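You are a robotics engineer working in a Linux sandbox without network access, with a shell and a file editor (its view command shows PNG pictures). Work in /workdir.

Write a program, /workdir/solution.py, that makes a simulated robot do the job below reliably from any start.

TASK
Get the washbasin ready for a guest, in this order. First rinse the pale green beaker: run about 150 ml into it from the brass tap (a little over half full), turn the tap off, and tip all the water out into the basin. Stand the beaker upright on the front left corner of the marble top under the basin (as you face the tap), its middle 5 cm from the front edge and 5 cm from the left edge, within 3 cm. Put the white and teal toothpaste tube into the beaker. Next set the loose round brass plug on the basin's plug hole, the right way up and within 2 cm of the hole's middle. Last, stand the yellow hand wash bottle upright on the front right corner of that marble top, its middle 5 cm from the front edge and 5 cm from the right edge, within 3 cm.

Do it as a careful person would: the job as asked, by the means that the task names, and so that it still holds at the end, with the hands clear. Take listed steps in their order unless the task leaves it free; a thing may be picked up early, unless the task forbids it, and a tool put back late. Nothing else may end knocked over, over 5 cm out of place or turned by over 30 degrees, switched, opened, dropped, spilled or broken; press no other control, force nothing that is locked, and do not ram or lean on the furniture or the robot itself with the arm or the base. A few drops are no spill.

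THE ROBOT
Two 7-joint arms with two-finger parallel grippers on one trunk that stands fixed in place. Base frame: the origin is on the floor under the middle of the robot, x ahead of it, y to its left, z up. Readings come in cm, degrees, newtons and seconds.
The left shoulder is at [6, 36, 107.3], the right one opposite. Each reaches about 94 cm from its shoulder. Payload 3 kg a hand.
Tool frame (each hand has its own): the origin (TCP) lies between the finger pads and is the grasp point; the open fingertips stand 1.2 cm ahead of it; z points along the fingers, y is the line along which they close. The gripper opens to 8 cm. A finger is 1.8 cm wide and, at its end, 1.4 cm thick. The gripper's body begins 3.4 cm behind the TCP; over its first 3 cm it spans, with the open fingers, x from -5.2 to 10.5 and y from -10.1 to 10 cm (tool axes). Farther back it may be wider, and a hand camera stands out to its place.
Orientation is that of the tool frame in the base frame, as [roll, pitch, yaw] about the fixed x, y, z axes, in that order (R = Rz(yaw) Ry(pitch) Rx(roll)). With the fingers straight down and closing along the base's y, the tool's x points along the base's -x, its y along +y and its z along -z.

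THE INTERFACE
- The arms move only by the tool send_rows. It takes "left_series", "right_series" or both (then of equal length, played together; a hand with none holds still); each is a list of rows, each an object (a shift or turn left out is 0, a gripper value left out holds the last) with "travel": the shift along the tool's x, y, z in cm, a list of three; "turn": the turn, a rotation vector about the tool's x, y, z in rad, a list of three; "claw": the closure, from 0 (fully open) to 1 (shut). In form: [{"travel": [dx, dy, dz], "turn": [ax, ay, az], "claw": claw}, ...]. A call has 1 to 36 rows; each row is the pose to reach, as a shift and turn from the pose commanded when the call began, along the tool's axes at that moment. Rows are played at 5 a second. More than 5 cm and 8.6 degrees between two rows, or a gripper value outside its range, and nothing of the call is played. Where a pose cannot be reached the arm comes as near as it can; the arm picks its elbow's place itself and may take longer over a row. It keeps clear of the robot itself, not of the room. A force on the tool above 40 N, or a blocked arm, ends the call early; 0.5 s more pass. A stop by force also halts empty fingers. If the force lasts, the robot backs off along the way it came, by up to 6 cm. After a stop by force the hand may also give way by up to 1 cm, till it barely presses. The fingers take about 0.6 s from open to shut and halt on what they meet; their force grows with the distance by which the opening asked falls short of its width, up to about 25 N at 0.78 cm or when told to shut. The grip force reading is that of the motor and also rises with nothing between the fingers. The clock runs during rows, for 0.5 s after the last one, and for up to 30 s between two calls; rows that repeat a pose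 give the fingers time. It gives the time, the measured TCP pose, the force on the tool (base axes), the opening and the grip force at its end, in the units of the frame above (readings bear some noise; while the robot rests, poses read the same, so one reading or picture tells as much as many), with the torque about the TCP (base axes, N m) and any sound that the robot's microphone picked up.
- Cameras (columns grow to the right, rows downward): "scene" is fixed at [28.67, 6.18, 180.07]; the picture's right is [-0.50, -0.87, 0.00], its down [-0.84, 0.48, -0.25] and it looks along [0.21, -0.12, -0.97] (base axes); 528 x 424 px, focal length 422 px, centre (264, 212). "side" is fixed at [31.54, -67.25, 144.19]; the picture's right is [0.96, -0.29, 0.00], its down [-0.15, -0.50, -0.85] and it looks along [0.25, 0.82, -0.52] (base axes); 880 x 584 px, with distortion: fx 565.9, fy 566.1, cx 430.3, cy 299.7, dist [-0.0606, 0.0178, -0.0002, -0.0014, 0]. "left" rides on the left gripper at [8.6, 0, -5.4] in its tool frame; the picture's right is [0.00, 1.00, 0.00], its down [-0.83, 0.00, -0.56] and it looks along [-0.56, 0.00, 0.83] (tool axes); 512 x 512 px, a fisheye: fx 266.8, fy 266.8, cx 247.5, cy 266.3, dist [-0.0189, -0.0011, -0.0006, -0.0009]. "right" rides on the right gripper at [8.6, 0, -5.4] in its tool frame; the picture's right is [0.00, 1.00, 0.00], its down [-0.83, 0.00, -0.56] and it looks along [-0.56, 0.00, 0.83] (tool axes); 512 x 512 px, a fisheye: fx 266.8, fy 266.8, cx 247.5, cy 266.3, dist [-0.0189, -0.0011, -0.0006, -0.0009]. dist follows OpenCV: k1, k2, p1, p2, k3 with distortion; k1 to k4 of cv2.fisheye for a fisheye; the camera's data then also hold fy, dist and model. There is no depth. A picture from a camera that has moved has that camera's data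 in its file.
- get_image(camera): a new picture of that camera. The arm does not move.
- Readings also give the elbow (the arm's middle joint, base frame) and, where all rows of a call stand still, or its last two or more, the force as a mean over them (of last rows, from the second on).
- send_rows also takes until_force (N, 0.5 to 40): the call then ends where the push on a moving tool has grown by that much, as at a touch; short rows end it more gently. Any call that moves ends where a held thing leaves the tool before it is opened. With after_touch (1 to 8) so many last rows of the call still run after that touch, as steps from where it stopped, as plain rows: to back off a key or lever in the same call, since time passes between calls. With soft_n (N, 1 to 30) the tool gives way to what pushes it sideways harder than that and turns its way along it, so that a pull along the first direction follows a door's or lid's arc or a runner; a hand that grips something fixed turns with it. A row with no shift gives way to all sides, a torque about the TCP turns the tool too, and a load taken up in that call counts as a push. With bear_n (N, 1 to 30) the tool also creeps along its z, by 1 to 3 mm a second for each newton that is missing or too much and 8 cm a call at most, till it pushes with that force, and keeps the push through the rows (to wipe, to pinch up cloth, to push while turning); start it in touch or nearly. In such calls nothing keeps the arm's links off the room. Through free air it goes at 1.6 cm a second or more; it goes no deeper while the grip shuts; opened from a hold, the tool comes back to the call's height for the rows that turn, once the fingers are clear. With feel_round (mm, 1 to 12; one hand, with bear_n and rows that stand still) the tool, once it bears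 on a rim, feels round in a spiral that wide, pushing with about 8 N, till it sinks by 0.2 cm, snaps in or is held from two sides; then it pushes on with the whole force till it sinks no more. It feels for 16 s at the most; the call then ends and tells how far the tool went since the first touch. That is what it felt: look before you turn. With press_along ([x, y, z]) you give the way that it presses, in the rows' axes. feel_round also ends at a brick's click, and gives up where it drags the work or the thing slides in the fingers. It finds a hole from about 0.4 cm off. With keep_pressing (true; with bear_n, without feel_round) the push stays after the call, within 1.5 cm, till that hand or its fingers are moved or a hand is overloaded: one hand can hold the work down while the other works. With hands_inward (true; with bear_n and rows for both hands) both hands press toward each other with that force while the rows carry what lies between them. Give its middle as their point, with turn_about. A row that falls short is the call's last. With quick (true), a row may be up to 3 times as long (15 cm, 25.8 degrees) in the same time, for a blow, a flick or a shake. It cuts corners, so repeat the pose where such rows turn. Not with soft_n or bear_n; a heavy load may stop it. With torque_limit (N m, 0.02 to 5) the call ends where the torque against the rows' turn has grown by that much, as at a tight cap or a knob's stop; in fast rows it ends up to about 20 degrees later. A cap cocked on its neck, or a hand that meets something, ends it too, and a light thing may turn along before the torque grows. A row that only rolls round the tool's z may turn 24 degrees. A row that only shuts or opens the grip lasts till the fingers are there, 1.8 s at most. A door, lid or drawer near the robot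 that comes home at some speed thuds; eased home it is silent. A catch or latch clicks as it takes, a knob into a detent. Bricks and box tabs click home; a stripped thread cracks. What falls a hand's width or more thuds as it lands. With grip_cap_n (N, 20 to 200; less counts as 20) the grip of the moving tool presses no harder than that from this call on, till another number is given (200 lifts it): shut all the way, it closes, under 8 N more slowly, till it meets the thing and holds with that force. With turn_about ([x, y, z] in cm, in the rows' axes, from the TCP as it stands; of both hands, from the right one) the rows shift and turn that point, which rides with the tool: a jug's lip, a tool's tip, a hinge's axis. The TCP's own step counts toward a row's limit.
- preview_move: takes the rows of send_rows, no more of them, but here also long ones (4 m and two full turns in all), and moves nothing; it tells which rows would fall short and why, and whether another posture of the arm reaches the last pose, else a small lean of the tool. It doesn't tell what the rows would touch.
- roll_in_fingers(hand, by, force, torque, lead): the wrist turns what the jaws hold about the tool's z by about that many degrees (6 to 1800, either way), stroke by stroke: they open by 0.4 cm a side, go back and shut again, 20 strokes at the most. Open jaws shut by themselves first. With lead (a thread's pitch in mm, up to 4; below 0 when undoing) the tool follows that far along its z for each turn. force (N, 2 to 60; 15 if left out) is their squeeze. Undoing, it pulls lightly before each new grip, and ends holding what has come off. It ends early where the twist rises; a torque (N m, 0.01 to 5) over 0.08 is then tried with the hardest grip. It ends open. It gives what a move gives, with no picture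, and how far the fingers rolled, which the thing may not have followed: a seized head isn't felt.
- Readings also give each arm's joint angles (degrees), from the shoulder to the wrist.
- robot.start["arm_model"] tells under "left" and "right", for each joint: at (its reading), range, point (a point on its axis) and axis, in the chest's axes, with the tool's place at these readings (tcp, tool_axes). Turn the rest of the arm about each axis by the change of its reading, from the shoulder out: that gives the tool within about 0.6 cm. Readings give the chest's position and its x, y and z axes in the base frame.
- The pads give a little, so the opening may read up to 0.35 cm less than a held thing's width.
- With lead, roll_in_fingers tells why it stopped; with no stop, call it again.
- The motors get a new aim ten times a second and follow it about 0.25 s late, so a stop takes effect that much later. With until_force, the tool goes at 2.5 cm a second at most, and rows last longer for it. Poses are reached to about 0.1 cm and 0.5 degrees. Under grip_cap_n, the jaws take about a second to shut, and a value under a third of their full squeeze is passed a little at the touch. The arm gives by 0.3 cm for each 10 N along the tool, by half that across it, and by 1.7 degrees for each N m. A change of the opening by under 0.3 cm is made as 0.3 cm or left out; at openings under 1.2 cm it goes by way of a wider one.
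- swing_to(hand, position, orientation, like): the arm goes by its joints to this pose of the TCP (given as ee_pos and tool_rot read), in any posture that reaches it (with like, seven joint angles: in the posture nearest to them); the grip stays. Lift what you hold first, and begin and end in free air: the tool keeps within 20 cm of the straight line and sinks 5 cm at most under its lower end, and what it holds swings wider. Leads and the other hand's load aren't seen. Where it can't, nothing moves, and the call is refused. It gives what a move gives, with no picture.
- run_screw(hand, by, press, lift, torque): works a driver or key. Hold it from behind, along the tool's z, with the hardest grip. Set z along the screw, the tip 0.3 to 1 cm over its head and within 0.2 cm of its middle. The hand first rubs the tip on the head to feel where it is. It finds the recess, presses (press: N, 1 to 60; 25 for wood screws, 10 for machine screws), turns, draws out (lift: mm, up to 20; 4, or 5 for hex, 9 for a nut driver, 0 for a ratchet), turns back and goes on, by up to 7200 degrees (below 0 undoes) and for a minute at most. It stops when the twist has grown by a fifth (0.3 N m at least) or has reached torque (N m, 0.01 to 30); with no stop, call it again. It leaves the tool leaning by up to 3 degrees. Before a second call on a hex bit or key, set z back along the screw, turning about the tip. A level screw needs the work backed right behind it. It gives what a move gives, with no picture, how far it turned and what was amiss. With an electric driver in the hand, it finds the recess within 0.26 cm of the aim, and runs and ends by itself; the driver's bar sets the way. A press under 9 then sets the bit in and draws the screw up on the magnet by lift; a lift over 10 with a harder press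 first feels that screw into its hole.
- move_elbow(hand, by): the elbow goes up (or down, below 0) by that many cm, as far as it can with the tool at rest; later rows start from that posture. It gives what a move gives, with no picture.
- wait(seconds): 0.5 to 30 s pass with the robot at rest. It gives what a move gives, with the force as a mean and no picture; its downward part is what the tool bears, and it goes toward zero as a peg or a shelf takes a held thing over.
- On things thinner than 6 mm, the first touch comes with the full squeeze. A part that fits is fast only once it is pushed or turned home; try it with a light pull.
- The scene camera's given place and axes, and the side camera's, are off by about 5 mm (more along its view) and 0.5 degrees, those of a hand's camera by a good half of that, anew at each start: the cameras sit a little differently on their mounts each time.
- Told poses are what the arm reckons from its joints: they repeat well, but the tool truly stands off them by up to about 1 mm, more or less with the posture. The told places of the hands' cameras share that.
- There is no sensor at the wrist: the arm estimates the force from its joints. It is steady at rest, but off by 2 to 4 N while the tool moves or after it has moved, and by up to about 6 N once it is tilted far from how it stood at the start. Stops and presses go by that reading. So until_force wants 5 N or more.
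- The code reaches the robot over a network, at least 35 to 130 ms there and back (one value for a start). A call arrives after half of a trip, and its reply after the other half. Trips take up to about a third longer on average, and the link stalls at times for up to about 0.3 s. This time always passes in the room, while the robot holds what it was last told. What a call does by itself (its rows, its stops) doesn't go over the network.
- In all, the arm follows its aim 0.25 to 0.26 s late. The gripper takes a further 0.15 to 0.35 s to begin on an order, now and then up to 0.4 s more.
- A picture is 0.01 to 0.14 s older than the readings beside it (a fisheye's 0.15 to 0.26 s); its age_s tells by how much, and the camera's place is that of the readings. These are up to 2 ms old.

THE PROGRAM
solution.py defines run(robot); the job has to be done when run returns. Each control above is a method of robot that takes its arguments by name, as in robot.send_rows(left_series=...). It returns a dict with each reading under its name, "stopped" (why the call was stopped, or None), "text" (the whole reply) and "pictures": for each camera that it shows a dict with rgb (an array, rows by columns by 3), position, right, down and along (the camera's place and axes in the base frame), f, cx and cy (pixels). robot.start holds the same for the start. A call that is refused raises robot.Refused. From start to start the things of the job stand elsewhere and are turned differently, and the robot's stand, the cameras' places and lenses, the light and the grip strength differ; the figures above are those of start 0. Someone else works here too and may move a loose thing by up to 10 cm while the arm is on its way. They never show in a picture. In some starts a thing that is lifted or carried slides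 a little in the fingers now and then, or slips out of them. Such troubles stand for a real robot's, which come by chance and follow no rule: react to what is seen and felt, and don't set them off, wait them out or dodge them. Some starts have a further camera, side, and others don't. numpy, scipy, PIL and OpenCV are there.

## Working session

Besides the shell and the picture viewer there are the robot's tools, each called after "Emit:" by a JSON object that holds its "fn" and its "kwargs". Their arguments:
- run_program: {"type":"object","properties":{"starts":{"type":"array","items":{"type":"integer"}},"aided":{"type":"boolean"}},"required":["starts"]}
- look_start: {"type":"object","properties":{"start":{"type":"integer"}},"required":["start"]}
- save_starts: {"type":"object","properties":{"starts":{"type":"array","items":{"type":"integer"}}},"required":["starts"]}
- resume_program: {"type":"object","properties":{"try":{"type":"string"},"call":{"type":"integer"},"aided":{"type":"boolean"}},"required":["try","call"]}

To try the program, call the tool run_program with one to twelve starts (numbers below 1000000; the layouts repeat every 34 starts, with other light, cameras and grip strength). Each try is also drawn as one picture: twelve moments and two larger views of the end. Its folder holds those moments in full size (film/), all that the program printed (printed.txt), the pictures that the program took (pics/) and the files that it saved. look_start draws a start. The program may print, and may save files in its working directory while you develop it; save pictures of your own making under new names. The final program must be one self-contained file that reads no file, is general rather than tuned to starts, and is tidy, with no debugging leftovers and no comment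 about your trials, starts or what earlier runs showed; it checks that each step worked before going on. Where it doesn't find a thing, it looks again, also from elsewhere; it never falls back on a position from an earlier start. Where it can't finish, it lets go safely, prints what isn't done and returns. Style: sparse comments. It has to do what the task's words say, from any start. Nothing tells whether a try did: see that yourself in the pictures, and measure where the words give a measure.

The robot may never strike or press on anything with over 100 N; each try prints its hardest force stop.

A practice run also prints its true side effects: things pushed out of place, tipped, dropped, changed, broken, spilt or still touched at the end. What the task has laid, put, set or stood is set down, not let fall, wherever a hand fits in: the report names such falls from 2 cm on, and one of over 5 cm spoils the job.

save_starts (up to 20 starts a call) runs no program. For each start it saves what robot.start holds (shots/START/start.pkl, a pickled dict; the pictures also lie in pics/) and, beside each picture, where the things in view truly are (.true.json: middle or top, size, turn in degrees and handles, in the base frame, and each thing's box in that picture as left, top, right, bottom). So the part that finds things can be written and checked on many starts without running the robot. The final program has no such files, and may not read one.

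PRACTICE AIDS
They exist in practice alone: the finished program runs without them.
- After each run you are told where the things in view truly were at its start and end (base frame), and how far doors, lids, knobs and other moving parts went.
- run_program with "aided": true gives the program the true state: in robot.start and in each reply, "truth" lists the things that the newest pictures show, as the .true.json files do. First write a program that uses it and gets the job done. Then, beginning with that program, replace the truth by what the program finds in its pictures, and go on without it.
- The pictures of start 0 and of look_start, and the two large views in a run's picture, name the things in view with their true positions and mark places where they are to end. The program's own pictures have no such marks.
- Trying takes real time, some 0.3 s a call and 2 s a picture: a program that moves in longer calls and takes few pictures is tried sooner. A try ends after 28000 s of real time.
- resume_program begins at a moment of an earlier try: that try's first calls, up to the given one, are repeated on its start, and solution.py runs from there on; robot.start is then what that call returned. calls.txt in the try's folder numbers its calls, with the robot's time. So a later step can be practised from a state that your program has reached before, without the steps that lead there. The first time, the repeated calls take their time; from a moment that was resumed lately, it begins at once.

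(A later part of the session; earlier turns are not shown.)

```bash
cd /workdir && cat src/c_world.py src/c_eyes.py
```

```text
class World:
    """The link to the robot, the vanity's place in the base frame and the loose things' last known poses."""

    def __init__(self, robot):
        self.robot, self.readings = robot, dict(robot.start)
        self.origin, self.axes = np.zeros(3), np.eye(3)
        self.things, self.last_places = {}, {}

    def call(self, control, **arguments):
        try:
            reply = getattr(self.robot, control)(**arguments)
        except self.robot.Refused as refusal:
            raise Refusal(f'{control} was refused: {refusal}') from refusal
        self.readings.update(reply)
        return reply

    def forget(self, name):
        self.last_places[name] = self.things[name].at(2)
        return self.things.pop(name)

    def from_base(self, P):
        return (P - self.origin) @ self.axes

    def to_base(self, P):
        return self.origin + P @ self.axes.T

    def distance(self, P, *touched, top=True):
        d = [room_distance(P)] + [thing.distance(P) for name, thing in self.things.items() if name not in touched]
        if len(self.things) < len(SHAPES):
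            d.append(box_distance(P, (FRONT_X, RIGHT_Y, TOP_Z), (WALL_X, LEFT_Y, TOP_Z + 17.5)))
        if top:
            d.append(top_distance(P))
        if 'lever' not in touched:
            d.append(lever_distance(P))
        return np.min(d, axis=0)


def circle(radius, height, count=48):
    t = np.linspace(0, 2 * np.pi, count + 1)
    P = np.stack([radius * np.cos(t), radius * np.sin(t), height + 0 * t], -1)
    return np.stack([P[:-1], P[1:]], 1)


def pieces(a, b, pitch=1.5):
    P = np.linspace(a, b, int(np.linalg.norm(np.subtract(b, a)) / pitch) + 2)
    return np.stack([P[:-1], P[1:]], 1)


class Body:
    """A surface through rings of height, half width, half thickness and the paint up to the next ring."""

    def __init__(self, rings, around=24):
        bands = [pieces(a[:3], b[:3])[:, 0] for a, b in zip(rings, rings[1:])]
        z, a, b = np.vstack(bands + [rings[-1][:3]]).T[:, :, None]
        t = np.linspace(0, 2 * np.pi, around, endpoint=False)
        V = np.stack([a * np.cos(t), b * np.sin(t), z + 0 * t], -1)
        W = np.roll(V, -1, 1)
        self.middles = (V[1:] + V[:-1] + W[1:] + W[:-1]).reshape(-1, 3) / 4
        self.normals = np.cross(W[1:] - V[:-1], V[1:] - W[:-1]).reshape(-1, 3) / 2
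        self.paints = np.repeat([ring[3] for ring in rings[:-1]], [len(band) * around for band in bands])
        face = np.arange(len(self.paints)).reshape(-1, around)
        self.edges = np.concatenate([np.stack([V, W], 2)[1:-1], np.stack([V[:-1], V[1:]], 2)]).reshape(-1, 2, 3)
        self.sides = np.concatenate([np.stack([face[:-1], face[1:]], 2), np.stack([face, np.roll(face, 1, 1)], 2)]).reshape(-1, 2)
        a, b = self.sides.T
        self.convex = ((self.middles[b] - self.middles[a]) * self.normals[a]).sum(1) < 1e-9
        self.drawn = (self.paints[a] == '') != (self.paints[b] == '')

    def facing(self, eyes):
        """The faces' areas as seen from some places; below zero where they are turned away."""
        return (eyes @ self.normals.T - (self.middles * self.normals).sum(1)) / cdist(eyes, self.middles)

    def outline(self, facing):
        a, b = (facing > 0)[:, self.sides.T].transpose(1, 0, 2)
        return np.nonzero((a != b) & self.convex | a & b & self.drawn)


# Each paint's weight, the share of its area that shows it, and its ranges of redness, greenness and brightness.
PAINTS = {
    'gold': (1.0, 0.8, (0.07, 9), (0.2, 9), (-9, 9)),
    'yellow': (0.7, 0.9, (0.02, 0.14), (0.08, 0.32), (-0.6, 9)),
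    'green': (0.8, 0.7, (-0.17, 0.03), (0.05, 0.3), (-9, 9)),
    'teal': (0.8, 0.3, (-9, -0.12), (0.08, 9), (-9, 9)),
    'seam': (0.6, 0.7, (-9, -0.12), (0.08, 9), (-9, 9)),
    'white': (0.2, 0.9, (-0.1, 0.07), (-0.07, 0.08), (-0.25, 9)),
    'black': (0.5, 1.0, (-9, 9), (-0.2, 0.12), (-9, -0.55)),
}
BODIES = {
    'beaker': Body([(0, 0, 0, 'green'), (0, 2.9, 2.9, 'green'), (0.3, 3.2, 3.2, 'green'), (8.73, 3.58, 3.58, ''),
                    (8.73, 3.3, 3.3, 'green'), (8.73, 0, 0, '')]),
    'tube': Body([(0, 0, 0, ''), (0, 1.55, 1.55, ''), (1.8, 1.5, 1.5, ''), (2.1, 1.78, 1.78, 'teal'), (3.3, 1.85, 1.85, 'teal'),
                  (4.5, 1.95, 1.8, 'white'), (6, 2.05, 1.7, 'white'), (9, 2.35, 1.25, 'white'), (14, 2.7, 0.25, 'white'),
                  (15.9, 2.8, 0.06, 'seam'), (16.5, 2.8, 0.05, ''), (16.5, 0, 0, '')]),
    'plug': Body([(0, 0, 0, ''), (0, 2.05, 2.05, ''), (0.7, 2.2, 2.2, ''), (0.78, 2.63, 2.63, 'gold'), (1.08, 2.6, 2.6, 'gold'),
                  (1.3, 0.5, 0.5, 'gold'), (2.4, 0.5, 0.5, 'gold'), (2.45, 0.82, 0.82, 'gold'), (2.95, 0.78, 0.78, 'gold'),
                  (2.95, 0, 0, '')]),
    'bottle': Body([(0, 0, 0, 'yellow'), (0, 2.0, 2.0, 'yellow'), (0.35, 2.34, 2.34, 'yellow'), (12, 2.33, 2.33, 'yellow'),
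                    (13.2, 1.9, 1.9, 'yellow'), (14.3, 1.0, 1.0, 'yellow'), (15.7, 1.0, 1.0, 'black'), (15.7, 1.22, 1.22, 'black'),
                    (17, 1.2, 1.2, 'black'), (17, 0, 0, '')]),
    'lever': Body([(-7.9, 0, 0, 'gold'), (-7.9, 0.57, 0.57, 'gold'), (-2, 0.57, 0.57, '')]),
}
BASIN = Body([(80.8, 16.9, 16.9, ''), (84, 17.35, 17.35, ''), (90.75, 17.72, 17.72, ''), (91.1, 17.56, 17.56, ''),
              (91.26, 17.2, 17.2, ''), (91.26, 0, 0, '')], 72)
DRAIN = circle(3.06, HOLE_Z + 0.1, 20)
SPOUT_SPOTS = np.vstack([pieces(a, b, 1)[:, 0] for a, b in zip(SPOUT, SPOUT[1:])] + [SPOUT[-1]])
# The outline of an open finger's dark pad as the hand's camera sees it, in the tool frame.
PAD = np.array([(0.9, 4.86, 1.0), (0.9, 3.8, 0.98), (0.5, 3.77, 0.82), (-0.3, 3.8, 0.79), (-0.5, 3.88, 0.35),
                (-0.5, 3.81, -0.65), (-0.5, 4.6, -0.68), (0.9, 4.84, -0.47)])


def furniture_edges(eye):
    """Pieces of the washbasin's outlines that show from a place."""
    basin = BASIN.edges[BASIN.outline(BASIN.facing(eye[None]))[1]]
    edges = [basin[basin[:, :, 2].min(1) > 82], DRAIN]
    for a, b, outside in (((FRONT_X, RIGHT_Y), (FRONT_X, LEFT_Y), eye[0] < FRONT_X),
                          ((FRONT_X, RIGHT_Y), (WALL_X - 3, RIGHT_Y), eye[1] < RIGHT_Y),
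                          ((FRONT_X, LEFT_Y), (WALL_X - 3, LEFT_Y), eye[1] > LEFT_Y)):
        edges.append(pieces((*a, TOP_Z - 1.1 * outside), (*b, TOP_Z - 1.1 * outside)))
    for a, b in zip(SPOUT, SPOUT[1:]):
        side = unit(np.cross(b - a, eye - a)) * 1.07
        edges += [pieces(a + s, b + s) for s in (side, -side)]
    return np.concatenate(edges)


def behind_wall(P, eye, inner, outer, gloom):
    """Whether an upright vessel with its mouth at the origin hides points from an eye; it is dark from some depth on."""
    sight = eye - P
    below = np.clip(-P[..., 2] / np.maximum(sight[..., 2], 1e-6), 0, 1)
    level, start = sight[..., :2], P[..., :2]
    nearest = np.clip(-(start * level).sum(-1) / ((level ** 2).sum(-1) + 1e-9), 0, below)
    here, least, last = (np.linalg.norm(start + t[..., None] * level, axis=-1) for t in (0 * below, nearest, below))
    return (below > 0) & np.where(here < inner, (last > inner) | (P[..., 2] < -gloom), least < np.minimum(here, outer) - 0.15)


def normals(ends):
    """Middles, unit normals and lengths of pieces of line in a picture."""
    along = ends[..., 1, :] - ends[..., 0, :]
    length = np.sqrt(np.einsum('...i,...i', along, along)) + 1e-9
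    return ends.mean(-2), along[..., ::-1] * [1, -1] / length[..., None], length


def sample(image, uv):
    points = np.clip(uv, -9, 4000).reshape(-1, 2).astype(np.float32)
    padded = np.resize(points, (len(points) // 1024 + 1, 1024, 2))
    values = cv2.remap(image, padded, None, cv2.INTER_LINEAR)
    return values.reshape(-1, *image.shape[2:])[:len(points)].reshape(*uv.shape[:-1], *image.shape[2:])


def softened(errors):
    return np.sign(errors) * np.sqrt(np.log1p(errors ** 2))


@dataclass
class Match:
    """A fitted pose, the evidence for it and how much of the thing shows, both summed over the pictures."""
    thing: Thing
    evidence: float
    seen: float

    def beats(self, least, share):
        return self.evidence > max(least, share * self.seen)


class View:
    """A picture with its camera's geometry and the colours and edges read off it."""

    def __init__(self, eyes, camera, picture):
        self.eyes, self.camera, self.lens = eyes, camera, picture
        self.axes = np.array([picture['right'], picture['down'], picture['along']], float)
        self.place = np.array(picture['position'], float)
        self.rgb = cv2.GaussianBlur(np.asarray(picture['rgb'], np.float32), (0, 0), 0.7)
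        r, g, b = np.log(self.rgb + 12).transpose(2, 0, 1)
        self.light, self.chroma = (r + g + b) / 3, cv2.GaussianBlur(np.dstack([r - g, g - b]), (0, 0), 0.7)
        self.tool = next((arm.base_pose for arm in eyes.arms if arm.name == camera), None)
        self.robot = [arm.body(arm.q) if arm.name != camera else [part[:8] for part in arm.hand(*arm.kin.pose(arm.q), arm.gap)]
                      for arm in eyes.arms]
        self.usual_light = np.median(self.light[40:-100, 100:-100])
        self.structures = {}

    def pixels(self, C):
        """Pixels of points in the camera's axes."""
        lens, (x, y, z) = self.lens, np.moveaxis(C, -1, 0)
        k = lens.get('dist')
        if lens.get('model') == 'fisheye':
            r = np.sqrt(x * x + y * y) + 1e-9
            t = np.minimum(np.arctan2(r, z), 1.5)
            t2 = t * t
            gain = t * (1 + t2 * (k[0] + t2 * (k[1] + t2 * (k[2] + t2 * k[3])))) / r
            a, b = x * gain, y * gain
        else:
            a, b = x / np.maximum(z, 1e-3), y / np.maximum(z, 1e-3)
            if k is not None:
                r2 = np.minimum(a * a + b * b, 1.5)
                gain = 1 + r2 * (k[0] + r2 * (k[1] + r2 * k[4]))
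                a, b = a * gain + 2 * k[2] * a * b + k[3] * (r2 + 2 * a * a), b * gain + 2 * k[3] * a * b + k[2] * (r2 + 2 * b * b)
        return np.stack([lens['cx'] + lens['f'] * a, lens['cy'] + lens.get('fy', lens['f']) * b], -1)

    def project_base(self, P, mount=None):
        mount = self.eyes.mounts[self.camera] if mount is None else mount
        return self.pixels((P - self.place - mount[:3] @ self.axes) @ (self.axes.T @ Rotation.from_rotvec(mount[3:]).as_matrix()))

    def project(self, P):
        return self.project_base(self.eyes.world.to_base(P))

    @property
    def eye(self):
        return self.eyes.world.from_base(self.place + self.eyes.mounts[self.camera][:3] @ self.axes)

    def sight(self, things=(), spheres=()):
        """A test for which points show past the robot, the basin, some things and some spheres."""
        eye, depth = self.eye, np.full(self.light.shape, 999, np.float32)
        if self.tool:
            rows, columns = np.indices(depth.shape)
            a, b = (columns - self.lens['cx']) / self.lens['f'], (rows - self.lens['cy']) / self.lens['f']
            depth[(np.hypot(a, b) > 1.0) | (b > 0.66 - 0.23 * a ** 2)] = 0
        vessels, covers = [(RIM_Z * Z, 16.5, 17.5, 20)], []
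        for thing in things:
            if thing.name == 'beaker' and thing.lean < 10:
                vessels.append((thing.at(thing.height), 3.3, 3.7, 3.7))
            else:
                covers.append((np.linalg.norm(thing.at(thing.height / 2) - eye), self.project(thing.skin())))
        for centres, radii in (*self.robot, *spheres):
            for centre, radius in zip(centres, radii):
                ray = centre - self.place
                if ray @ self.axes[2] > radius:
                    across = unit(np.cross(ray, self.axes[1]))
                    rim = centre + radius * circle(1.05, 0, 12)[:, 0] @ [across, unit(np.cross(ray, across)), Z]
                    covers.append((np.linalg.norm(ray) - radius, self.project_base(rim)))
        for distance, outline in covers:
            hull = cv2.convexHull(np.clip(outline, -9999, 9999).astype(np.int32))
            depth[(cv2.fillConvexPoly(np.zeros(depth.shape, np.uint8), hull, 1) > 0) & (depth > distance)] = distance
        depth = cv2.erode(depth, np.ones((3, 3)), borderValue=0)

        def shows(P, uv):
            walled = np.any([behind_wall(P - mouth, eye - mouth, *size) for mouth, *size in vessels], axis=0)
            return (sample(depth, uv) > np.linalg.norm(P - eye, axis=-1)) & ~walled
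        return shows

    def contrast(self, uv, normal, blur=1):
        """From 0 to 1: how clearly an edge runs across a direction at some pixels."""
        if blur not in self.structures:
            tones = np.dstack([self.light, self.chroma * np.float32([1.5, 1.2])])
            tones = cv2.GaussianBlur(tones, (0, 0), blur) if blur > 1 else tones
            gx, gy = (cv2.Sobel(tones, cv2.CV_32F, *order, scale=np.hypot(blur, 1) / 8) for order in ((1, 0), (0, 1)))
            xx, xy, yy = (gx * gx).sum(2), (gx * gy).sum(2), (gy * gy).sum(2)
            peak = cv2.dilate(np.sqrt(xx + yy), np.ones((2 * blur + 3,) * 2)) + 0.025
            self.structures[blur] = np.dstack([xx, xy, yy]) / peak[..., None] ** 2
        xx, xy, yy = np.moveaxis(sample(self.structures[blur], uv), -1, 0)
        a, b = normal[..., 0], normal[..., 1]
        across = np.maximum(xx * a * a + 2 * xy * a * b + yy * b * b, 0)
        return np.maximum(np.sqrt(across) - np.sqrt(np.maximum(xx + yy - across, 0)), 0)

    def paint(self, name, uv):
        """From 0 to 1: how much some pixels look like a paint."""
        red, yellow = np.moveaxis(sample(self.chroma, uv) - self.eyes.casts[self.camera], -1, 0)
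        tones = red, yellow - red, sample(self.light, uv) - self.usual_light
        return np.min([np.clip(0.5 + np.minimum(tone - low, high - tone) / blur, 0, 1)
                       for tone, (low, high), blur in zip(tones, PAINTS[name][2:], (0.05, 0.07, 0.4))], axis=0)

    def likeness(self, body, p, R, shows, step):
        """For poses of a body that are a step apart: the evidence for each, and the share of it that shows."""
        facing = body.facing(apply(R.transpose(0, 2, 1), self.eye - p))
        blur = 2 ** int(np.clip(np.log2(step * self.lens['f'] / np.linalg.norm(self.eye - p.mean(0))), 0, 3))
        pose, edge = body.outline(facing)
        ends = p[pose, None] + body.edges[edge] @ R[pose].transpose(0, 2, 1)
        uv, normal, length = normals(self.project(ends))
        parts = [(1.0, 1.0, pose, length / np.bincount(pose, length)[pose], shows(ends.mean(1), uv), self.contrast(uv, normal, blur))]
        for paint in set(body.paints) & set(PAINTS):
            pose, face = np.nonzero((facing > 0) & (body.paints == paint))
            P = p[pose] + apply(R[pose], body.middles[face])
            uv = self.project(P)
            size, least = facing[pose, face], np.linalg.norm(body.normals[body.paints == paint], axis=1).sum() / 5
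            share = size / np.maximum(np.bincount(pose, size), least)[pose]
            parts.append((*PAINTS[paint][:2], pose, share, shows(P, uv), self.paint(paint, uv)))
        totals = 0
        for weight, cover, pose, share, shown, match in parts:
            seen, agreed = (np.bincount(pose, share * shown * value, len(p)) for value in (1, match / cover))
            totals += weight * np.array([np.minimum(agreed, seen) - 0.25 * seen, seen])
        return totals / sum(part[0] for part in parts)


class Eyes:
    def __init__(self, world, left, right):
        self.world, self.arms = world, (left, right)
        self.mounts = {camera: np.zeros(6) for camera in world.robot.start['pictures']}
        self.casts = {camera: np.zeros(2) for camera in self.mounts}
        self.first = []

    def snap(self, camera):
        time.sleep(0.3)
        return View(self, camera, self.world.call('get_image', camera=camera)['pictures'][camera])

    def overview(self):
        return [self.snap(camera) for camera in self.mounts if camera not in ('left', 'right')]

    def locate(self):
        """Find the basin by its rim and brass drain, then the way the washbasin faces by its outlines."""
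        world = self.world
        views = self.first = [View(self, camera, picture) for camera, picture in world.robot.start['pictures'].items()]
        places = np.mgrid[35:95:0.75, -40:50:0.75, 0:1].reshape(3, -1).T
        scene = next(view for view in views if view.camera == 'scene')
        uv, normal, _ = normals(scene.project_base(places[:, None, None] + circle(RIM_R - 0.2, RIM_Z, 32)))
        gold = scene.paint('gold', scene.project_base(places[:, None] + circle(2.2, HOLE_Z, 8)[:, 0]))
        world.origin = places[np.argmax(scene.contrast(uv, normal, 2).mean(1) + 0.3 * gold.mean(1))]
        sights, scores = [view.sight() for view in views], {}
        for yaw in range(-90, 91, 2):
            world.axes, scores[yaw] = rotd(Z, yaw), 0
            for view, shows in zip(views, sights):
                edges = furniture_edges(view.eye)
                uv, normal, _ = normals(view.project(edges))
                spout = view.paint('gold', view.project(np.linspace(SPOUT[0], SPOUT[1], 20)))
                scores[yaw] += (view.contrast(uv, normal, 4) - 0.2) @ shows(edges.mean(1), uv) + spout.sum()
        world.axes = rotd(Z, max(scores, key=scores.get))
        return self.align(views, [10, 6, 3])

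    def pads(self, views):
        """For each hand's camera, the middles of the open fingers' pads and the pixels where they show."""
        found = []
        for arm in self.arms:
            own = [view for view in views if view.camera == arm.name]
            light = np.log(np.mean([view.rgb.mean(2) for view in own], axis=0) + 12)
            for side in (-1, 1):
                P = own[0].tool[0] + PAD * [1, side, 1] @ own[0].tool[1].T
                outline = own[0].project_base(P, np.zeros(6))
                left, top = outline.min(0).astype(int) - 4
                inside = cv2.fillPoly(np.zeros((70, 60), np.float32), [np.round((outline - [left, top]) * 8).astype(np.int32)], 1, cv2.LINE_8, 3)
                template = cv2.Laplacian(cv2.GaussianBlur(inside, (0, 0), 1.5), cv2.CV_32F)
                match = cv2.matchTemplate(light[top - 24:top + 94, left - 24:left + 84], template, cv2.TM_CCORR)
                shift = np.array(cv2.minMaxLoc(match)[3]) - 24
                found.append((own[0], P, outline.mean(0) + shift))
        return found

    def align(self, views, reaches):
        """Fit the vanity's place and the cameras' small mounting errors to the edges in some pictures."""
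        world, cameras = self.world, list(self.mounts)
        spread = np.concatenate([np.array([0.2, 0.2, 0.4, 0.004, 0.004, 0.004]) * (1 if camera in ('left', 'right') else 1.8)
                                 for camera in cameras])
        pads, sights = self.pads(views), [view.sight() for view in views]
        for reach in reaches:
            matches, steps = [], np.arange(-reach, reach + 0.1, 0.25)
            for view, shows in zip(views, sights):
                edges = furniture_edges(view.eye)
                P, (uv, normal, _) = edges.mean(1), normals(view.project(edges))
                contrast = view.contrast(uv[:, None] + steps[:, None] * normal[:, None], normal[:, None])
                best = np.argmax(contrast * np.exp(-0.5 * (steps / reach) ** 2), axis=1)
                weight = np.minimum(contrast[np.arange(len(best)), best] / 0.6, 1) * (np.abs(steps[best]) < reach)
                matches.append([view] + [a[shows(P, uv)] for a in (P, uv + steps[best, None] * normal, normal, weight)])

            def misfit(x):
                mounts, turn = dict(zip(cameras, (x[3:] * spread).reshape(-1, 6))), rotd(Z, x[2])
                errors = [weight * ((view.project_base(P @ turn.T + [x[0], x[1], 0], mounts[view.camera]) - uv) * normal).sum(1)
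                          for view, P, uv, normal, weight in matches]
                shifts = [view.project_base(P, mounts[view.camera]).mean(0) - uv for view, P, uv in pads]
                return np.r_[0.5 * softened(np.concatenate(errors) / max(0.6, reach / 4)),
                             3 * softened(np.concatenate(shifts) / max(2, reach)), x[3:]]

            start = np.r_[world.origin[:2], bearing(world.axes[:, 0]), np.concatenate(list(self.mounts.values())) / spread]
            x = least_squares(misfit, start, max_nfev=8).x
            world.origin, world.axes = np.r_[x[:2], 0], rotd(Z, x[2])
            self.mounts.update(zip(cameras, (x[3:] * spread).reshape(-1, 6)))
        return np.mean(np.concatenate([weight * (np.abs(((view.project(P) - uv) * normal).sum(1)) < 1)
                                       for view, P, uv, normal, weight in matches]))

    def calibrate(self, views):
        """Measure the vanity and the cameras from closer by; the basin and the marble tell each camera's colour cast."""
        views = self.first + views
        quality = self.align(views, [8, 5, 3, 2])
        white = np.concatenate([circle(r, z)[:, 0] for r, z in ((8, 79.3), (12, 80.2), (16, 85), (17.5, 87), (20.5, TOP_Z))])
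        for camera in self.casts:
            tints = [np.zeros((1, 2))]
            for view in views:
                if view.camera == camera:
                    uv = view.project(white)
                    tints.append(sample(view.chroma, uv)[view.sight()(white, uv) & (sample(view.rgb, uv).max(1) < 235)])
            self.casts[camera] = np.median(np.concatenate(tints), axis=0)
        return quality

    def fit(self, views, guess, freedom, starts=None, pivot=0.0, stiffness=0.0, possible=None):
        """The likeliest pose of a thing among shifts and turns of a guess; the turns go about a height on its axis."""
        others = [thing for name, thing in {**self.world.things, **self.held()}.items() if name != guess.name]
        spout = self.world.to_base(SPOUT_SPOTS), np.full(len(SPOUT_SPOTS), 1.2)
        sights, rng = [view.sight(others, [spout]) for view in views], np.random.default_rng(0)
        x = np.linspace(0, 1, 300)[:, None] * rng.normal(size=(300, len(freedom))) @ freedom if starts is None else starts
        for step in (0.8, 0.6, 0.45, 0.3, 0.2, 0.14, 0.1, 0.07, 0.05, 0.03):
            R = Rotation.from_rotvec(x[:, 3:]).as_matrix() @ guess.R
            p = guess.at(pivot) + x[:, :3] - pivot * R[:, :, 2]
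            evidence, seen = sum(view.likeness(BODIES[guess.name], p, R, shows, step) for view, shows in zip(views, sights))
            if possible:
                evidence[~possible(p)] = -1
            best = np.argsort(stiffness * ((x @ np.linalg.pinv(freedom)) ** 2).sum(1) - evidence)[:12]
            x = np.vstack([x[best], np.repeat(x[best], 10, 0) + step * rng.normal(size=(120, len(freedom))) @ freedom])
        return Match(Thing(guess.name, p[best[0]], R[best[0]]), evidence[best[0]], seen[best[0]])

    def held(self):
        return {arm.hold.name: arm.load for arm in self.arms if arm.hold}

    def on_top(self, views, name):
        """The likeliest upright pose of a thing anywhere on the marble top."""
        guess = Thing(name, TOP_Z * Z)

        def possible(p):
            beside_basin = np.hypot(p[:, 0], p[:, 1]) > (17 if name == 'plug' else 16.5 + guess.radius / 2)
            return beside_basin & (top_distance(p) < 0.3) & (p[:, 0] < WALL_X - 1)

        x = np.mgrid[FRONT_X:WALL_X:0.9, RIGHT_Y:LEFT_Y:0.9, 0:1, 0:1, 0:1, 0:1].reshape(6, -1).T
        x = x[possible(guess.p + x[:, :3])]
        x[:, 5] = np.random.default_rng(0).uniform(-1.6, 1.6, len(x))
        return self.fit(views, guess, np.eye(6)[[0, 1, 5]], x, possible=possible)

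    def in_beaker(self, views):
        """The likeliest pose of the tube standing or leaning in the beaker."""
        x = np.random.default_rng(0).uniform(-1, 1, (1500, 6)) * [1.2, 1.2, 0, 0.2, 0.2, 1.6]
        guess = Thing('tube', self.world.things['beaker'].at(BEAKER_FLOOR))
        return self.fit(views, guess, np.diag([1, 1, 0, 0.15, 0.15, 1])[[0, 1, 3, 4, 5]], x, 6, 0.003)

    def hole_is_covered(self, views):
        """The open drain is much darker inside than its brass ring; only the hands' cameras show that well."""
        parts, shades = [np.concatenate([circle(r, HOLE_Z, 16)[:, 0] for r in radii]) for radii in ((1.2, 1.6, 2), (2.75,))], []
        for view in views:
            shows = view.sight()
            if view.tool and all(shows(P, view.project(P)).mean() > 0.8 for P in parts):
                shades.append(np.subtract(*(np.median(sample(view.light, view.project(P))) for P in parts)))
        return bool(shades) and np.median(shades) > -0.25

    def in_bowl(self, views):
        """The likeliest pose of the plug, the right way up, on the floor of the bowl."""
        covered = self.hole_is_covered(views)
        x = np.mgrid[-12:12:0.8, -12:12:0.8, 0:1, 0:1, 0:1, 0:1].reshape(6, -1).T
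        reach = np.hypot(x[:, 0], x[:, 1])
        x[:, 2] = np.interp(reach, *BASIN_PROFILE[:6:-1].T) - HOLE_Z
        match = self.fit(views, Thing('plug', HOLE_Z * Z), np.diag([1, 1, 0.05, 0.03, 0.03, 0])[:5], x[reach < 2 if covered else reach > 6])
        if not covered and np.hypot(*match.thing.p[:2]) < 4:
            match.evidence = 0
        return match

    def anywhere(self, views, name):
        matches = [self.on_top(views, name)]
        if name == 'tube' and 'beaker' in self.world.things:
            matches.append(self.in_beaker(views))
        if name == 'plug':
            matches.append(self.in_bowl(views))
        return max(matches, key=lambda match: match.evidence)

    def search(self, views):
        """Add to the known things those that some pictures show clearly."""
        for name in ('beaker', 'bottle', 'plug', 'tube'):
            if name not in self.world.things:
                match = self.anywhere(views, name)
                if match.beats(0.3, 0.2):
                    self.world.things[name] = match.thing

    def confirm(self, arm, name, within):
        """Look at a thing from where a hand is; it counts as lost unless it shows near its known place."""
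        views, known = [self.snap(arm.name)], self.world.forget(name)
        if known.p[2] < TOP_Z + 0.3:
            match = self.fit(views, known, np.diag([1, 1, 0, 0, 0, 0.25])[[0, 1, 5]], stiffness=0.06)
        else:
            match = self.in_beaker(views) if name == 'tube' else self.in_bowl(views)
        elsewhere = self.on_top(views, name)
        if elsewhere.evidence > match.evidence + 0.1:
            match = elsewhere
        if not match.beats(0.11, 0.2) or offset(match.thing, known) > within:
            raise Trouble(f'the {name} is not where it was')
        self.world.things[name] = match.thing
        return match.thing

    def in_hand(self, arm):
        """Notice a held thing's sliding and turning between the pads; the tube, seen edge on, tells little."""
        (p, R), views = arm.pose, [self.snap(arm.name)]
        axes = np.array([Z, np.cross(R[:, 1], Z), R[:, 1]])
        freedom = block_diag(axes * [[1], [0.5], [0.2]], axes * [[0.03], [0.03], [0.1]])
        thing, pivot = arm.load, -arm.hold.p @ arm.hold.R[:, 2]
        best = self.fit(views, thing, 0.15 * freedom, pivot=pivot, stiffness=0.015)
        for scale in (1, 2.5):
            match = self.fit(views, thing, scale * freedom, pivot=pivot, stiffness=0.015)
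            if match.evidence > best.evidence + (0.12 if thing.name == 'tube' else 0.05):
                best, arm.hold = match, match.thing.seen_from(p, R)
            if best.beats(0.1, 0.3):
                break

    def lever(self, arm):
        """How far the lever hangs from where it was expected."""
        match = self.fit([self.snap(arm.name)], Thing('lever', LEVER_PIVOT), np.eye(6)[:3] * 0.4, stiffness=0.03)
        if not match.beats(0.2, 0.2):
            raise Trouble('the lever does not show')
        return match.thing.p - LEVER_PIVOT
```

```bash
cd /workdir && cat src/d_task.py src/x_debug.py
```

```text
BEAKER_GOAL = np.array([FRONT_X + 5, LEFT_Y - 5, TOP_Z])
BOTTLE_GOAL = np.array([FRONT_X + 5, RIGHT_Y + 5, TOP_Z])
PLUG_GOAL = np.array([0, 0, HOLE_Z])
BEAKER_FLOOR = 0.5
CARRY_Z = {'beaker': RIM_Z + 2.5, 'tube': RIM_Z + 4, 'plug': RIM_Z + 2.5, 'bottle': RIM_Z + 2.5}
SKIM = 1.5
OPENING = {'beaker': 8.0, 'tube': 4.5, 'plug': 4.5, 'bottle': 5.5}
TUBE_TIP, TUBE_TAPER = 19.08, 0.225  # between the pads the tube is TAPER times as thick as they are below TIP
HELD_GAP = {'beaker': (6.4, 7.5), 'tube': (0.15, 2.2), 'plug': (0.8, 2.4), 'bottle': (1.8, 3.0)}

# Grips on upright things: the fingers' tilt from straight down, their height on the thing, a cost.
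POURING_GRIPS = [(82, 5.5, 0), (72, 7.3, 1.5), (57, 7.6, 3), (50, 7.6, 3)]
GRIPS = {
    'beaker': [(0, 6.3, 0), (10, 6.7, 0), (20, 7.1, 0.5), (30, 7.4, 1), (40, 7.6, 1.5)],
    'tube': [(0, 13.7, 0), (12, 14.1, 0.3), (24, 14.5, 1)],
    'plug': [(20, 2.9, 0), (27, 2.95, 0), (34, 2.95, 0), (41, 2.95, 0)],
    'bottle': [(0, 15.9, 0), (15, 16.0, 0), (30, 16.2, 0.5), (42, 16.4, 1)],
}

# A stage takes the path before it and yields the paths that could follow; Arm.plan picks among them.


def pointing(R):
    """The level direction toward which the fingers lean."""
    return unit(flat(R[:, 2]) - 0.01 * flat(R[:, 0]))


def holding(hold, foot, R):
    """The tool pose with axes R that brings a held thing's foot to a place."""
    return foot - R @ hold.p, R


def vantages(target, used):
    """Stage: poses whose camera sees a place past the basin, from a direction not used yet."""
    def stage(_):
        for head in range(0, 360, 30):
            for tilt, roll in ((0, 0), (20, 0), (10, 180), (35, 180), (50, 180)):
                R = tool_axes(head, tilt, roll)
                back = R @ unit([0.25, 0, -1])
                sight = target + np.outer(np.arange(2, 25), back)
                hidden = np.maximum(0, 2.5 - basin_distance(sight).min())
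                cost = 2 * hidden + abs(back[2] - 0.85) * 6 + sum(8 * (back @ other > 0.9) for other in used)
                yield Path([(target + 35 * back - R @ CAMERA_MOUNT, R)], cost=cost)
    return stage


def grasps(thing, grips):
    """Stage: from a pose with a good view of an upright thing to the pose that grips it."""
    if thing.name == 'tube':
        heads = [(bearing(thing.R[:, 0]) + a + b, abs(b) / 15, glance)
                 for a in (0, 180) for b in (0, -15, 15) for glance in (-40 - b, 40 - b)]
    else:
        heads = [(bearing(-thing.p) + a, 0, 0) for a in range(-180, 180, 15)]

    def stage(_):
        for head, awry, glance in heads:
            for tilt, height, cost in grips:
                R, ahead = tool_axes(head, tilt, 180 * (tilt > 65)), heading(head)
                p = thing.at(height)
                way = [p - 10 * R[:, 2], p - 4 * R[:, 2]]
                if tilt > 65 or thing.name == 'beaker' and tilt > 25:
                    p, over = p - ahead * min(tilt / 100, 0.6), (thing.height + 1.7 - height) * Z
                    way = [p - 10 * ahead + over + 3.5 * Z, p - 5 * ahead + over]
                aside = rotd(Z, glance)
                poses = [(p + aside @ (way[0] - p), aside @ R), (way[1], R), (p, R)]
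                yield Path(poses, OPENING[thing.name], None, thing.name, cost + awry, thing.seen_from(p, R))
    return stage


def closing_in(path, poses, thing):
    """Stage: the rest of a grasp, turned a little about the thing if that clears the basin better."""
    def stage(_):
        for angle in (0, -4, 4, -8, 8):
            turn = rotd(Z, angle)
            turned = [(thing.p + turn @ (p - thing.p), turn @ R) for p, R in poses]
            yield Path(turned, path.gap, None, thing.name, abs(angle) / 4, path.hold)
    return stage


def carried(before, poses, cost=0.0, target=None):
    return Path(poses, np.mean(HELD_GAP[before.hold.name]), before.hold, target, cost, before.hold)


def turns(before, most=90):
    """Tool axes that keep the held thing upright, each with its turn about the vertical."""
    R = before.poses[-1][1]
    upright = aligning(R @ before.hold.R[:, 2], Z) @ R
    return [(angle, rotd(Z, angle) @ upright) for angle in np.arange(-most, most + 1, 15)]


def corner(thing, room=1.2):
    """The roomiest place of the marble top on a thing's side, from which it can rise past the rim."""
    return unit([FRONT_X, LEFT_Y if thing.p[1] > 0 else RIGHT_Y, 0]) * (RIM_R + room + thing.radius) + TOP_Z * Z


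def skims(before, goal):
    """Ways to carry the held thing low over the top and around the basin to above a goal, with their costs."""
    p, R0 = before.poses[-1]
    thing = before.hold.carried_to(p, R0)
    span, least = wrap(bearing(goal) - bearing(thing.p)), RIM_R + 1.0 + thing.radius
    for angle, R in turns(before, 90 if abs(span) > 8 else 30):
        poses = [(p + max(0, TOP_Z + SKIM - thing.p[2]) * Z, R0)]
        for t in np.linspace(0, 1, int(abs(span) / 15) + 2)[1:]:
            at = flat(thing.p + t * (goal - thing.p))
            at = unit(at) * max(np.linalg.norm(at), least) + (TOP_Z + SKIM) * Z
            poses.append(holding(before.hold, at, rotd(Z, angle * (t - 1)) @ R))
        yield poses, abs(angle) / 90


def raising(before):
    """Stage: raise the held thing above the rim, if possible where the top lies under it on all sides."""
    p, R = before.poses[-1]
    thing = before.hold.carried_to(p, R)
    reach, rise = np.hypot(*thing.p[:2]), max(0, CARRY_Z[thing.name] - thing.p[2]) * Z
    if reach < RIM_R or thing.p[2] > RIM_Z:
        yield carried(before, [(p + rise, R)])
        return
    outward = unit(flat(thing.p)) * np.clip(RIM_R + 1.2 + thing.radius - reach, 0, 3.5)
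    yield carried(before, [(p + 0.8 * Z + 0.3 * outward, R), (p + SKIM * Z + outward, R), (p + rise + outward, R)], 5)
    for poses, cost in skims(before, corner(thing)):
        p, R = poses[-1]
        yield carried(before, poses + [(p + (CARRY_Z[thing.name] - TOP_Z - SKIM) * Z, R)], cost)


def along_top(goal):
    """Stage: carry a thing low over the top and stand it at a goal."""
    def stage(before):
        for poses, cost in skims(before, goal):
            yield carried(before, poses + [holding(before.hold, goal, poses[-1][1])], cost)
    return stage


def over_basin(goal, into=None):
    """Stage: carry a raised thing over the basin and lower it at a goal."""
    def stage(before):
        foot = before.hold.carried_to(*before.poses[-1]).p
        middle = flat(foot + goal) / 2
        middle *= min(1, 9 / np.linalg.norm(middle))
        high = CARRY_Z[before.hold.name] * Z
        outside = unit(flat(goal)) * max(np.hypot(*goal[:2]), RIM_R + 1.2 + before.hold.radius)
        feet = [flat(goal) + high, goal] if into else [outside + high, goal + 3 * Z, goal]
        for angle, R in turns(before, 120):
            poses = [holding(before.hold, middle + high, rotd(Z, -angle / 2) @ R)] + [holding(before.hold, f, R) for f in feet]
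            yield carried(before, poses, abs(angle) / 90, into)
    return stage


def onto_hole(before):
    """Stage: bring the raised plug to the plug hole, the hand no more tilted than the bowl allows."""
    for angle, upright in turns(before):
        ahead, tilt = pointing(upright), np.degrees(np.arccos(min(1, -upright[2, 2])))
        for lean in {0, min(0, 25 - tilt), np.clip(22 - tilt, -15, 15)}:
            R = rotd(upright[:, 1], -lean) @ upright
            goal = PLUG_GOAL + 2.2 * np.sin(np.radians(abs(lean))) * Z
            feet = [CARRY_Z['plug'] * Z - 6 * ahead, goal + 4 * Z - ahead, goal + 2.5 * Z, goal]
            yield carried(before, [holding(before.hold, f, R) for f in feet], abs(angle) / 90 + abs(lean) / 10)


def under_tap(lever_plans):
    """Stage: hold the raised beaker under the outlet, leaving room for the hand at the lever."""
    def stage(before):
        for angle, R in turns(before, 135):
            ahead = pointing(R)
            if -10 <= bearing(ahead) <= 80:
                at = flat(OUTLET) - 0.6 * ahead
                for fall in (3, 6):
                    feet = [at - 7 * ahead + CARRY_Z['beaker'] * Z, at + (OUTLET[2] - fall - before.hold.height) * Z]
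                    path = carried(before, [holding(before.hold, f, R) for f in feet], abs(bearing(ahead) - 45) / 45)
                    path.beside = lever_plans
                    yield path
    return stage


def tipping(before):
    """Stage: tip the beaker sideways about its lip over the middle of the bowl, and right it again."""
    for angle, R in turns(before, 45)[::2]:
        ahead = pointing(R)
        for side in (-70, 70):
            way = rotd(Z, side) @ ahead
            lip = before.hold.at(before.hold.height) + 3.5 * R.T @ way
            for height in (98, 102, 106):
                poses = []
                for tip in (0, 30, 55, 75, 95, 118):
                    tipped = rotd(np.cross(Z, way), tip) @ R
                    poses.append((np.array([-4, -1, height]) + way * 1.5 - 2 * ahead - tipped @ lip, tipped))
                yield carried(before, poses + poses[-2::-1], abs(angle) / 60 + (height - 98) / 4)


def settling(path, shift):
    """Stage: the last leg of a path, made good for what has slid or moved since it was planned."""
    def stage(before):
        R, feet = path.poses[-1][1], [path.hold.carried_to(*pose).p + shift for pose in path.poses[-2:]]
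        axes = R @ before.hold.R[:, 2], R @ path.hold.R[:, 2]
        for share in (1, 0.5, 0):
            awry = (1 - share) * np.degrees(np.linalg.norm(np.cross(*axes)))
            if awry < 8:
                poses = [holding(before.hold, f, aligning(*axes, share) @ R) for f in feet]
                yield carried(before, poses, awry / 2, path.target)
    return stage


def letting_go(before):
    """Stage: draw the open hand back from what it has set down; turned, its camera sees the flat tube's face."""
    p, R = before.poses[-1]
    name = before.hold.name
    backs = [-5.5 * R[:, 2]] if name != 'beaker' else [6 * unit(Z - pointing(R)), 6 * Z]
    for back in backs:
        for turn in (-45, 45) if name == 'tube' else (0,):
            yield Path([(p + back, R), (p + 2 * back, rotd(Z, turn) @ R)], OPENING[name], target=name)


def on_lever(angle, p, R):
    turn = rotd(Y, angle)
    return LEVER_PIVOT + turn @ (p - LEVER_PIVOT), turn @ R


def lever_grasps(_):
    """Stage: pinch the lever's end from the left and pull it."""
    p = LEVER_PIVOT - 6.7 * Z
    for head in (-20, -28, -36):
        for tilt in (68, 75, 82):
            R = tool_axes(head, tilt)
            poses = [(p - 8 * R[:, 2], R), (p - 3 * R[:, 2], R), (p, R), on_lever(16, p, R)]
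            yield Path(poses, 3.5, target='lever')


import pickle as _pickle, time as _time, traceback as _tb
np.set_printoptions(precision=2, suppress=True, linewidth=200)
_LOG, _PICS = [], []
_call0 = World.call
def _call(self, control, **k):
    q0 = {h: self.readings[h + '_joint angles'] for h in ('left', 'right')}
    import sys
    f = sys._getframe(1); chain = []
    while f and len(chain) < 9:
        if f.f_code.co_name not in ('rows', 'follow', 'move', 'swing', 'hop', '<genexpr>', 'attempt', 'advance', '_conf', '_in', '_lev', '_call', 'run', '<module>', '<listcomp>') and 'solution' in f.f_code.co_filename: chain.append(f.f_code.co_name)
        f = f.f_back
    try: r = _call0(self, control, **k)
    except Refusal as e:
        print('  REFUSED', np.round(k.get('like', 0)), str(e)[:400].replace('\n', ' ')); raise
    _LOG.append((control, k, q0, {a: b for a, b in r.items() if a not in ('pictures', 'truth')}))
    if control == 'get_image':
        _PICS.append((len(_LOG), k['camera'], r['pictures'][k['camera']], r.get('truth'), dict((a, b) for a, b in self.readings.items() if a not in ('pictures', 'truth', 'text', 'arm_model')), chain))
    elif control != 'wait':
        h = k.get('hand') or ('left' if 'left_series' in k else 'right')
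        e = '' if control != 'swing_to' else 'dq %.1f' % np.abs(np.array(k['like']) - r[h + '_joint angles']).max()
        extra = [l for l in r['text'].split('\n') if l.split(':')[0] not in r]
        print(f"#{len(_LOG)} {r['time_s']:.1f} {'<'.join(chain[:3])} {h[0]}", self.from_base(np.array(r[h + '_ee_pos'])).round(1), 'q', np.round(r[h + '_joint angles']).astype(int), 'F', r[h + '_contact_force'], 'gap', r[h + '_finger_gap'], r[h + '_gripper_force'], e, (r['stopped'] or '')[:90], extra or '', r.get('sound', ''))
    return r
World.call = _call
_plan0 = Arm.plan
def _plan(self, stages, anywhere=False):
    t = _time.time()
    try: p = _plan0(self, stages, anywhere)
    except Trouble: print('  plan failed', self.name, round(_time.time() - t, 1)); raise
    print('  plan', self.name, 'cost %.2f' % p.cost, 't %.1f' % (_time.time() - t), [(round(bearing(np.cross(x.poses[-1][1][:, 1], Z))), round(np.degrees(np.arccos(np.clip(-x.poses[-1][1][2, 2],-1,1)))), round(float(x.cost), 1)) for x in p.paths])
    return p
Arm.plan = _plan
_NAME = {'beaker': 'rinsing beaker', 'tube': 'toothpaste tube', 'plug': 'basin plug', 'bottle': 'hand wash bottle'}
def _err(world, thing):
    t = _PICS[-1][3] if _PICS else None
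    t = {x['name']: x for x in (t['things'] if isinstance(t, dict) else t or [])}.get(_NAME[thing.name])
    s = '%s lean %.0f' % (thing.p.round(1), thing.lean)
    if not t: return s, 0
    d = thing.at({'bottle': 8.4}.get(thing.name, thing.height / 2)) - world.from_base(np.array(t['centre']))
    return s + ' err %s true tilt %s' % (d.round(1), t['tilt']), np.linalg.norm(d)
def _m(m): return 'ev%.2f s%.2f' % (m.evidence, m.seen)
if hasattr(Eyes, 'fit'):
    _fit0, _any0, _conf0, _in0, _cal0, _lev0 = Eyes.fit, Eyes.anywhere, Eyes.confirm, Eyes.in_hand, Eyes.calibrate, Eyes.lever
    def _fit(self, views, guess, *a, **k):
        m = _fit0(self, views, guess, *a, **k); _FITS.append(m); return m
    _FITS = []
    def _any(self, views, name):
        m = _any0(self, views, name); print('   any', name, len(views), _m(m), _err(self.world, m.thing)[0]); return m
    def _conf(self, arm, name, *a):
        try: t = _conf0(self, arm, name, *a)
        finally: print('   confirm', name, _m(_FITS[-2]), _err(self.world, _FITS[-2].thing)[0], '| top', _m(_FITS[-1]), _FITS[-1].thing.p.round(1), 'pic', len(_PICS) - 1)
        s, e = _err(self.world, t)
        if e > (1.3 if name == 'tube' and t.p[2] > 77 else 0.7): print('OFF', name, s)
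        return t
    def _in(self, arm):
        h = arm.hold; _in0(self, arm); s, e = _err(self.world, arm.load)
        print('HELD_OFF' if e > 1 else 'SLID' if offset(h, arm.hold) > 1.1 else '   held', h.name, s, '%.1f' % offset(h, arm.hold), _m(_FITS[-2]), _m(_FITS[-1]), 'pic', len(_PICS) - 1)
    def _cal(self, views):
        print('   calibrated', _cal0(self, views), self.world.origin, bearing(self.world.axes[:, 0]))
    def _lev(self, arm):
        s = _lev0(self, arm); print('   lever', s); return s
    Eyes.fit, Eyes.anywhere, Eyes.confirm, Eyes.in_hand, Eyes.calibrate, Eyes.lever = _fit, _any, _conf, _in, _cal, _lev
_fill0 = Job.fill
def _fill(self):
    try: _fill0(self)
    finally: print('   filled', self.water)
Job.fill = _fill
_run0 = run
def run(robot):
    import io, contextlib
    s = robot.start
    if 'mock' in type(robot).__dict__: return _run0(robot)
    for c, p in s['pictures'].items(): _PICS.append((0, c, p, s.get('truth'), dict((a, b) for a, b in s.items() if a not in ('pictures', 'truth', 'text')), []))
    buf = io.StringIO()
    with contextlib.redirect_stdout(buf):
        try: _run0(robot)
        except Exception as e:
            print('EXC', repr(e)[:150]); print(_tb.format_exc().replace('\n', '\n    '))
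            r = robot.get_image(camera='scene'); _PICS.append((len(_LOG), 'scene', r['pictures']['scene'], r.get('truth'), {}, ['end']))
    open('log.txt', 'w').write(buf.getvalue())
    print(' | '.join(l.replace('Trouble: ','').replace('the ','').replace(' arm stopped','').replace('stopped in ','').replace(' (right hand)','').replace(' (left hand)','')[:48] for l in buf.getvalue().split('\n') if l[:1].isalpha() and not l.startswith(('pour', 'Traceback')))[-420:])
    _pickle.dump((_LOG, _PICS), open('xlog.pkl', 'wb'))
```

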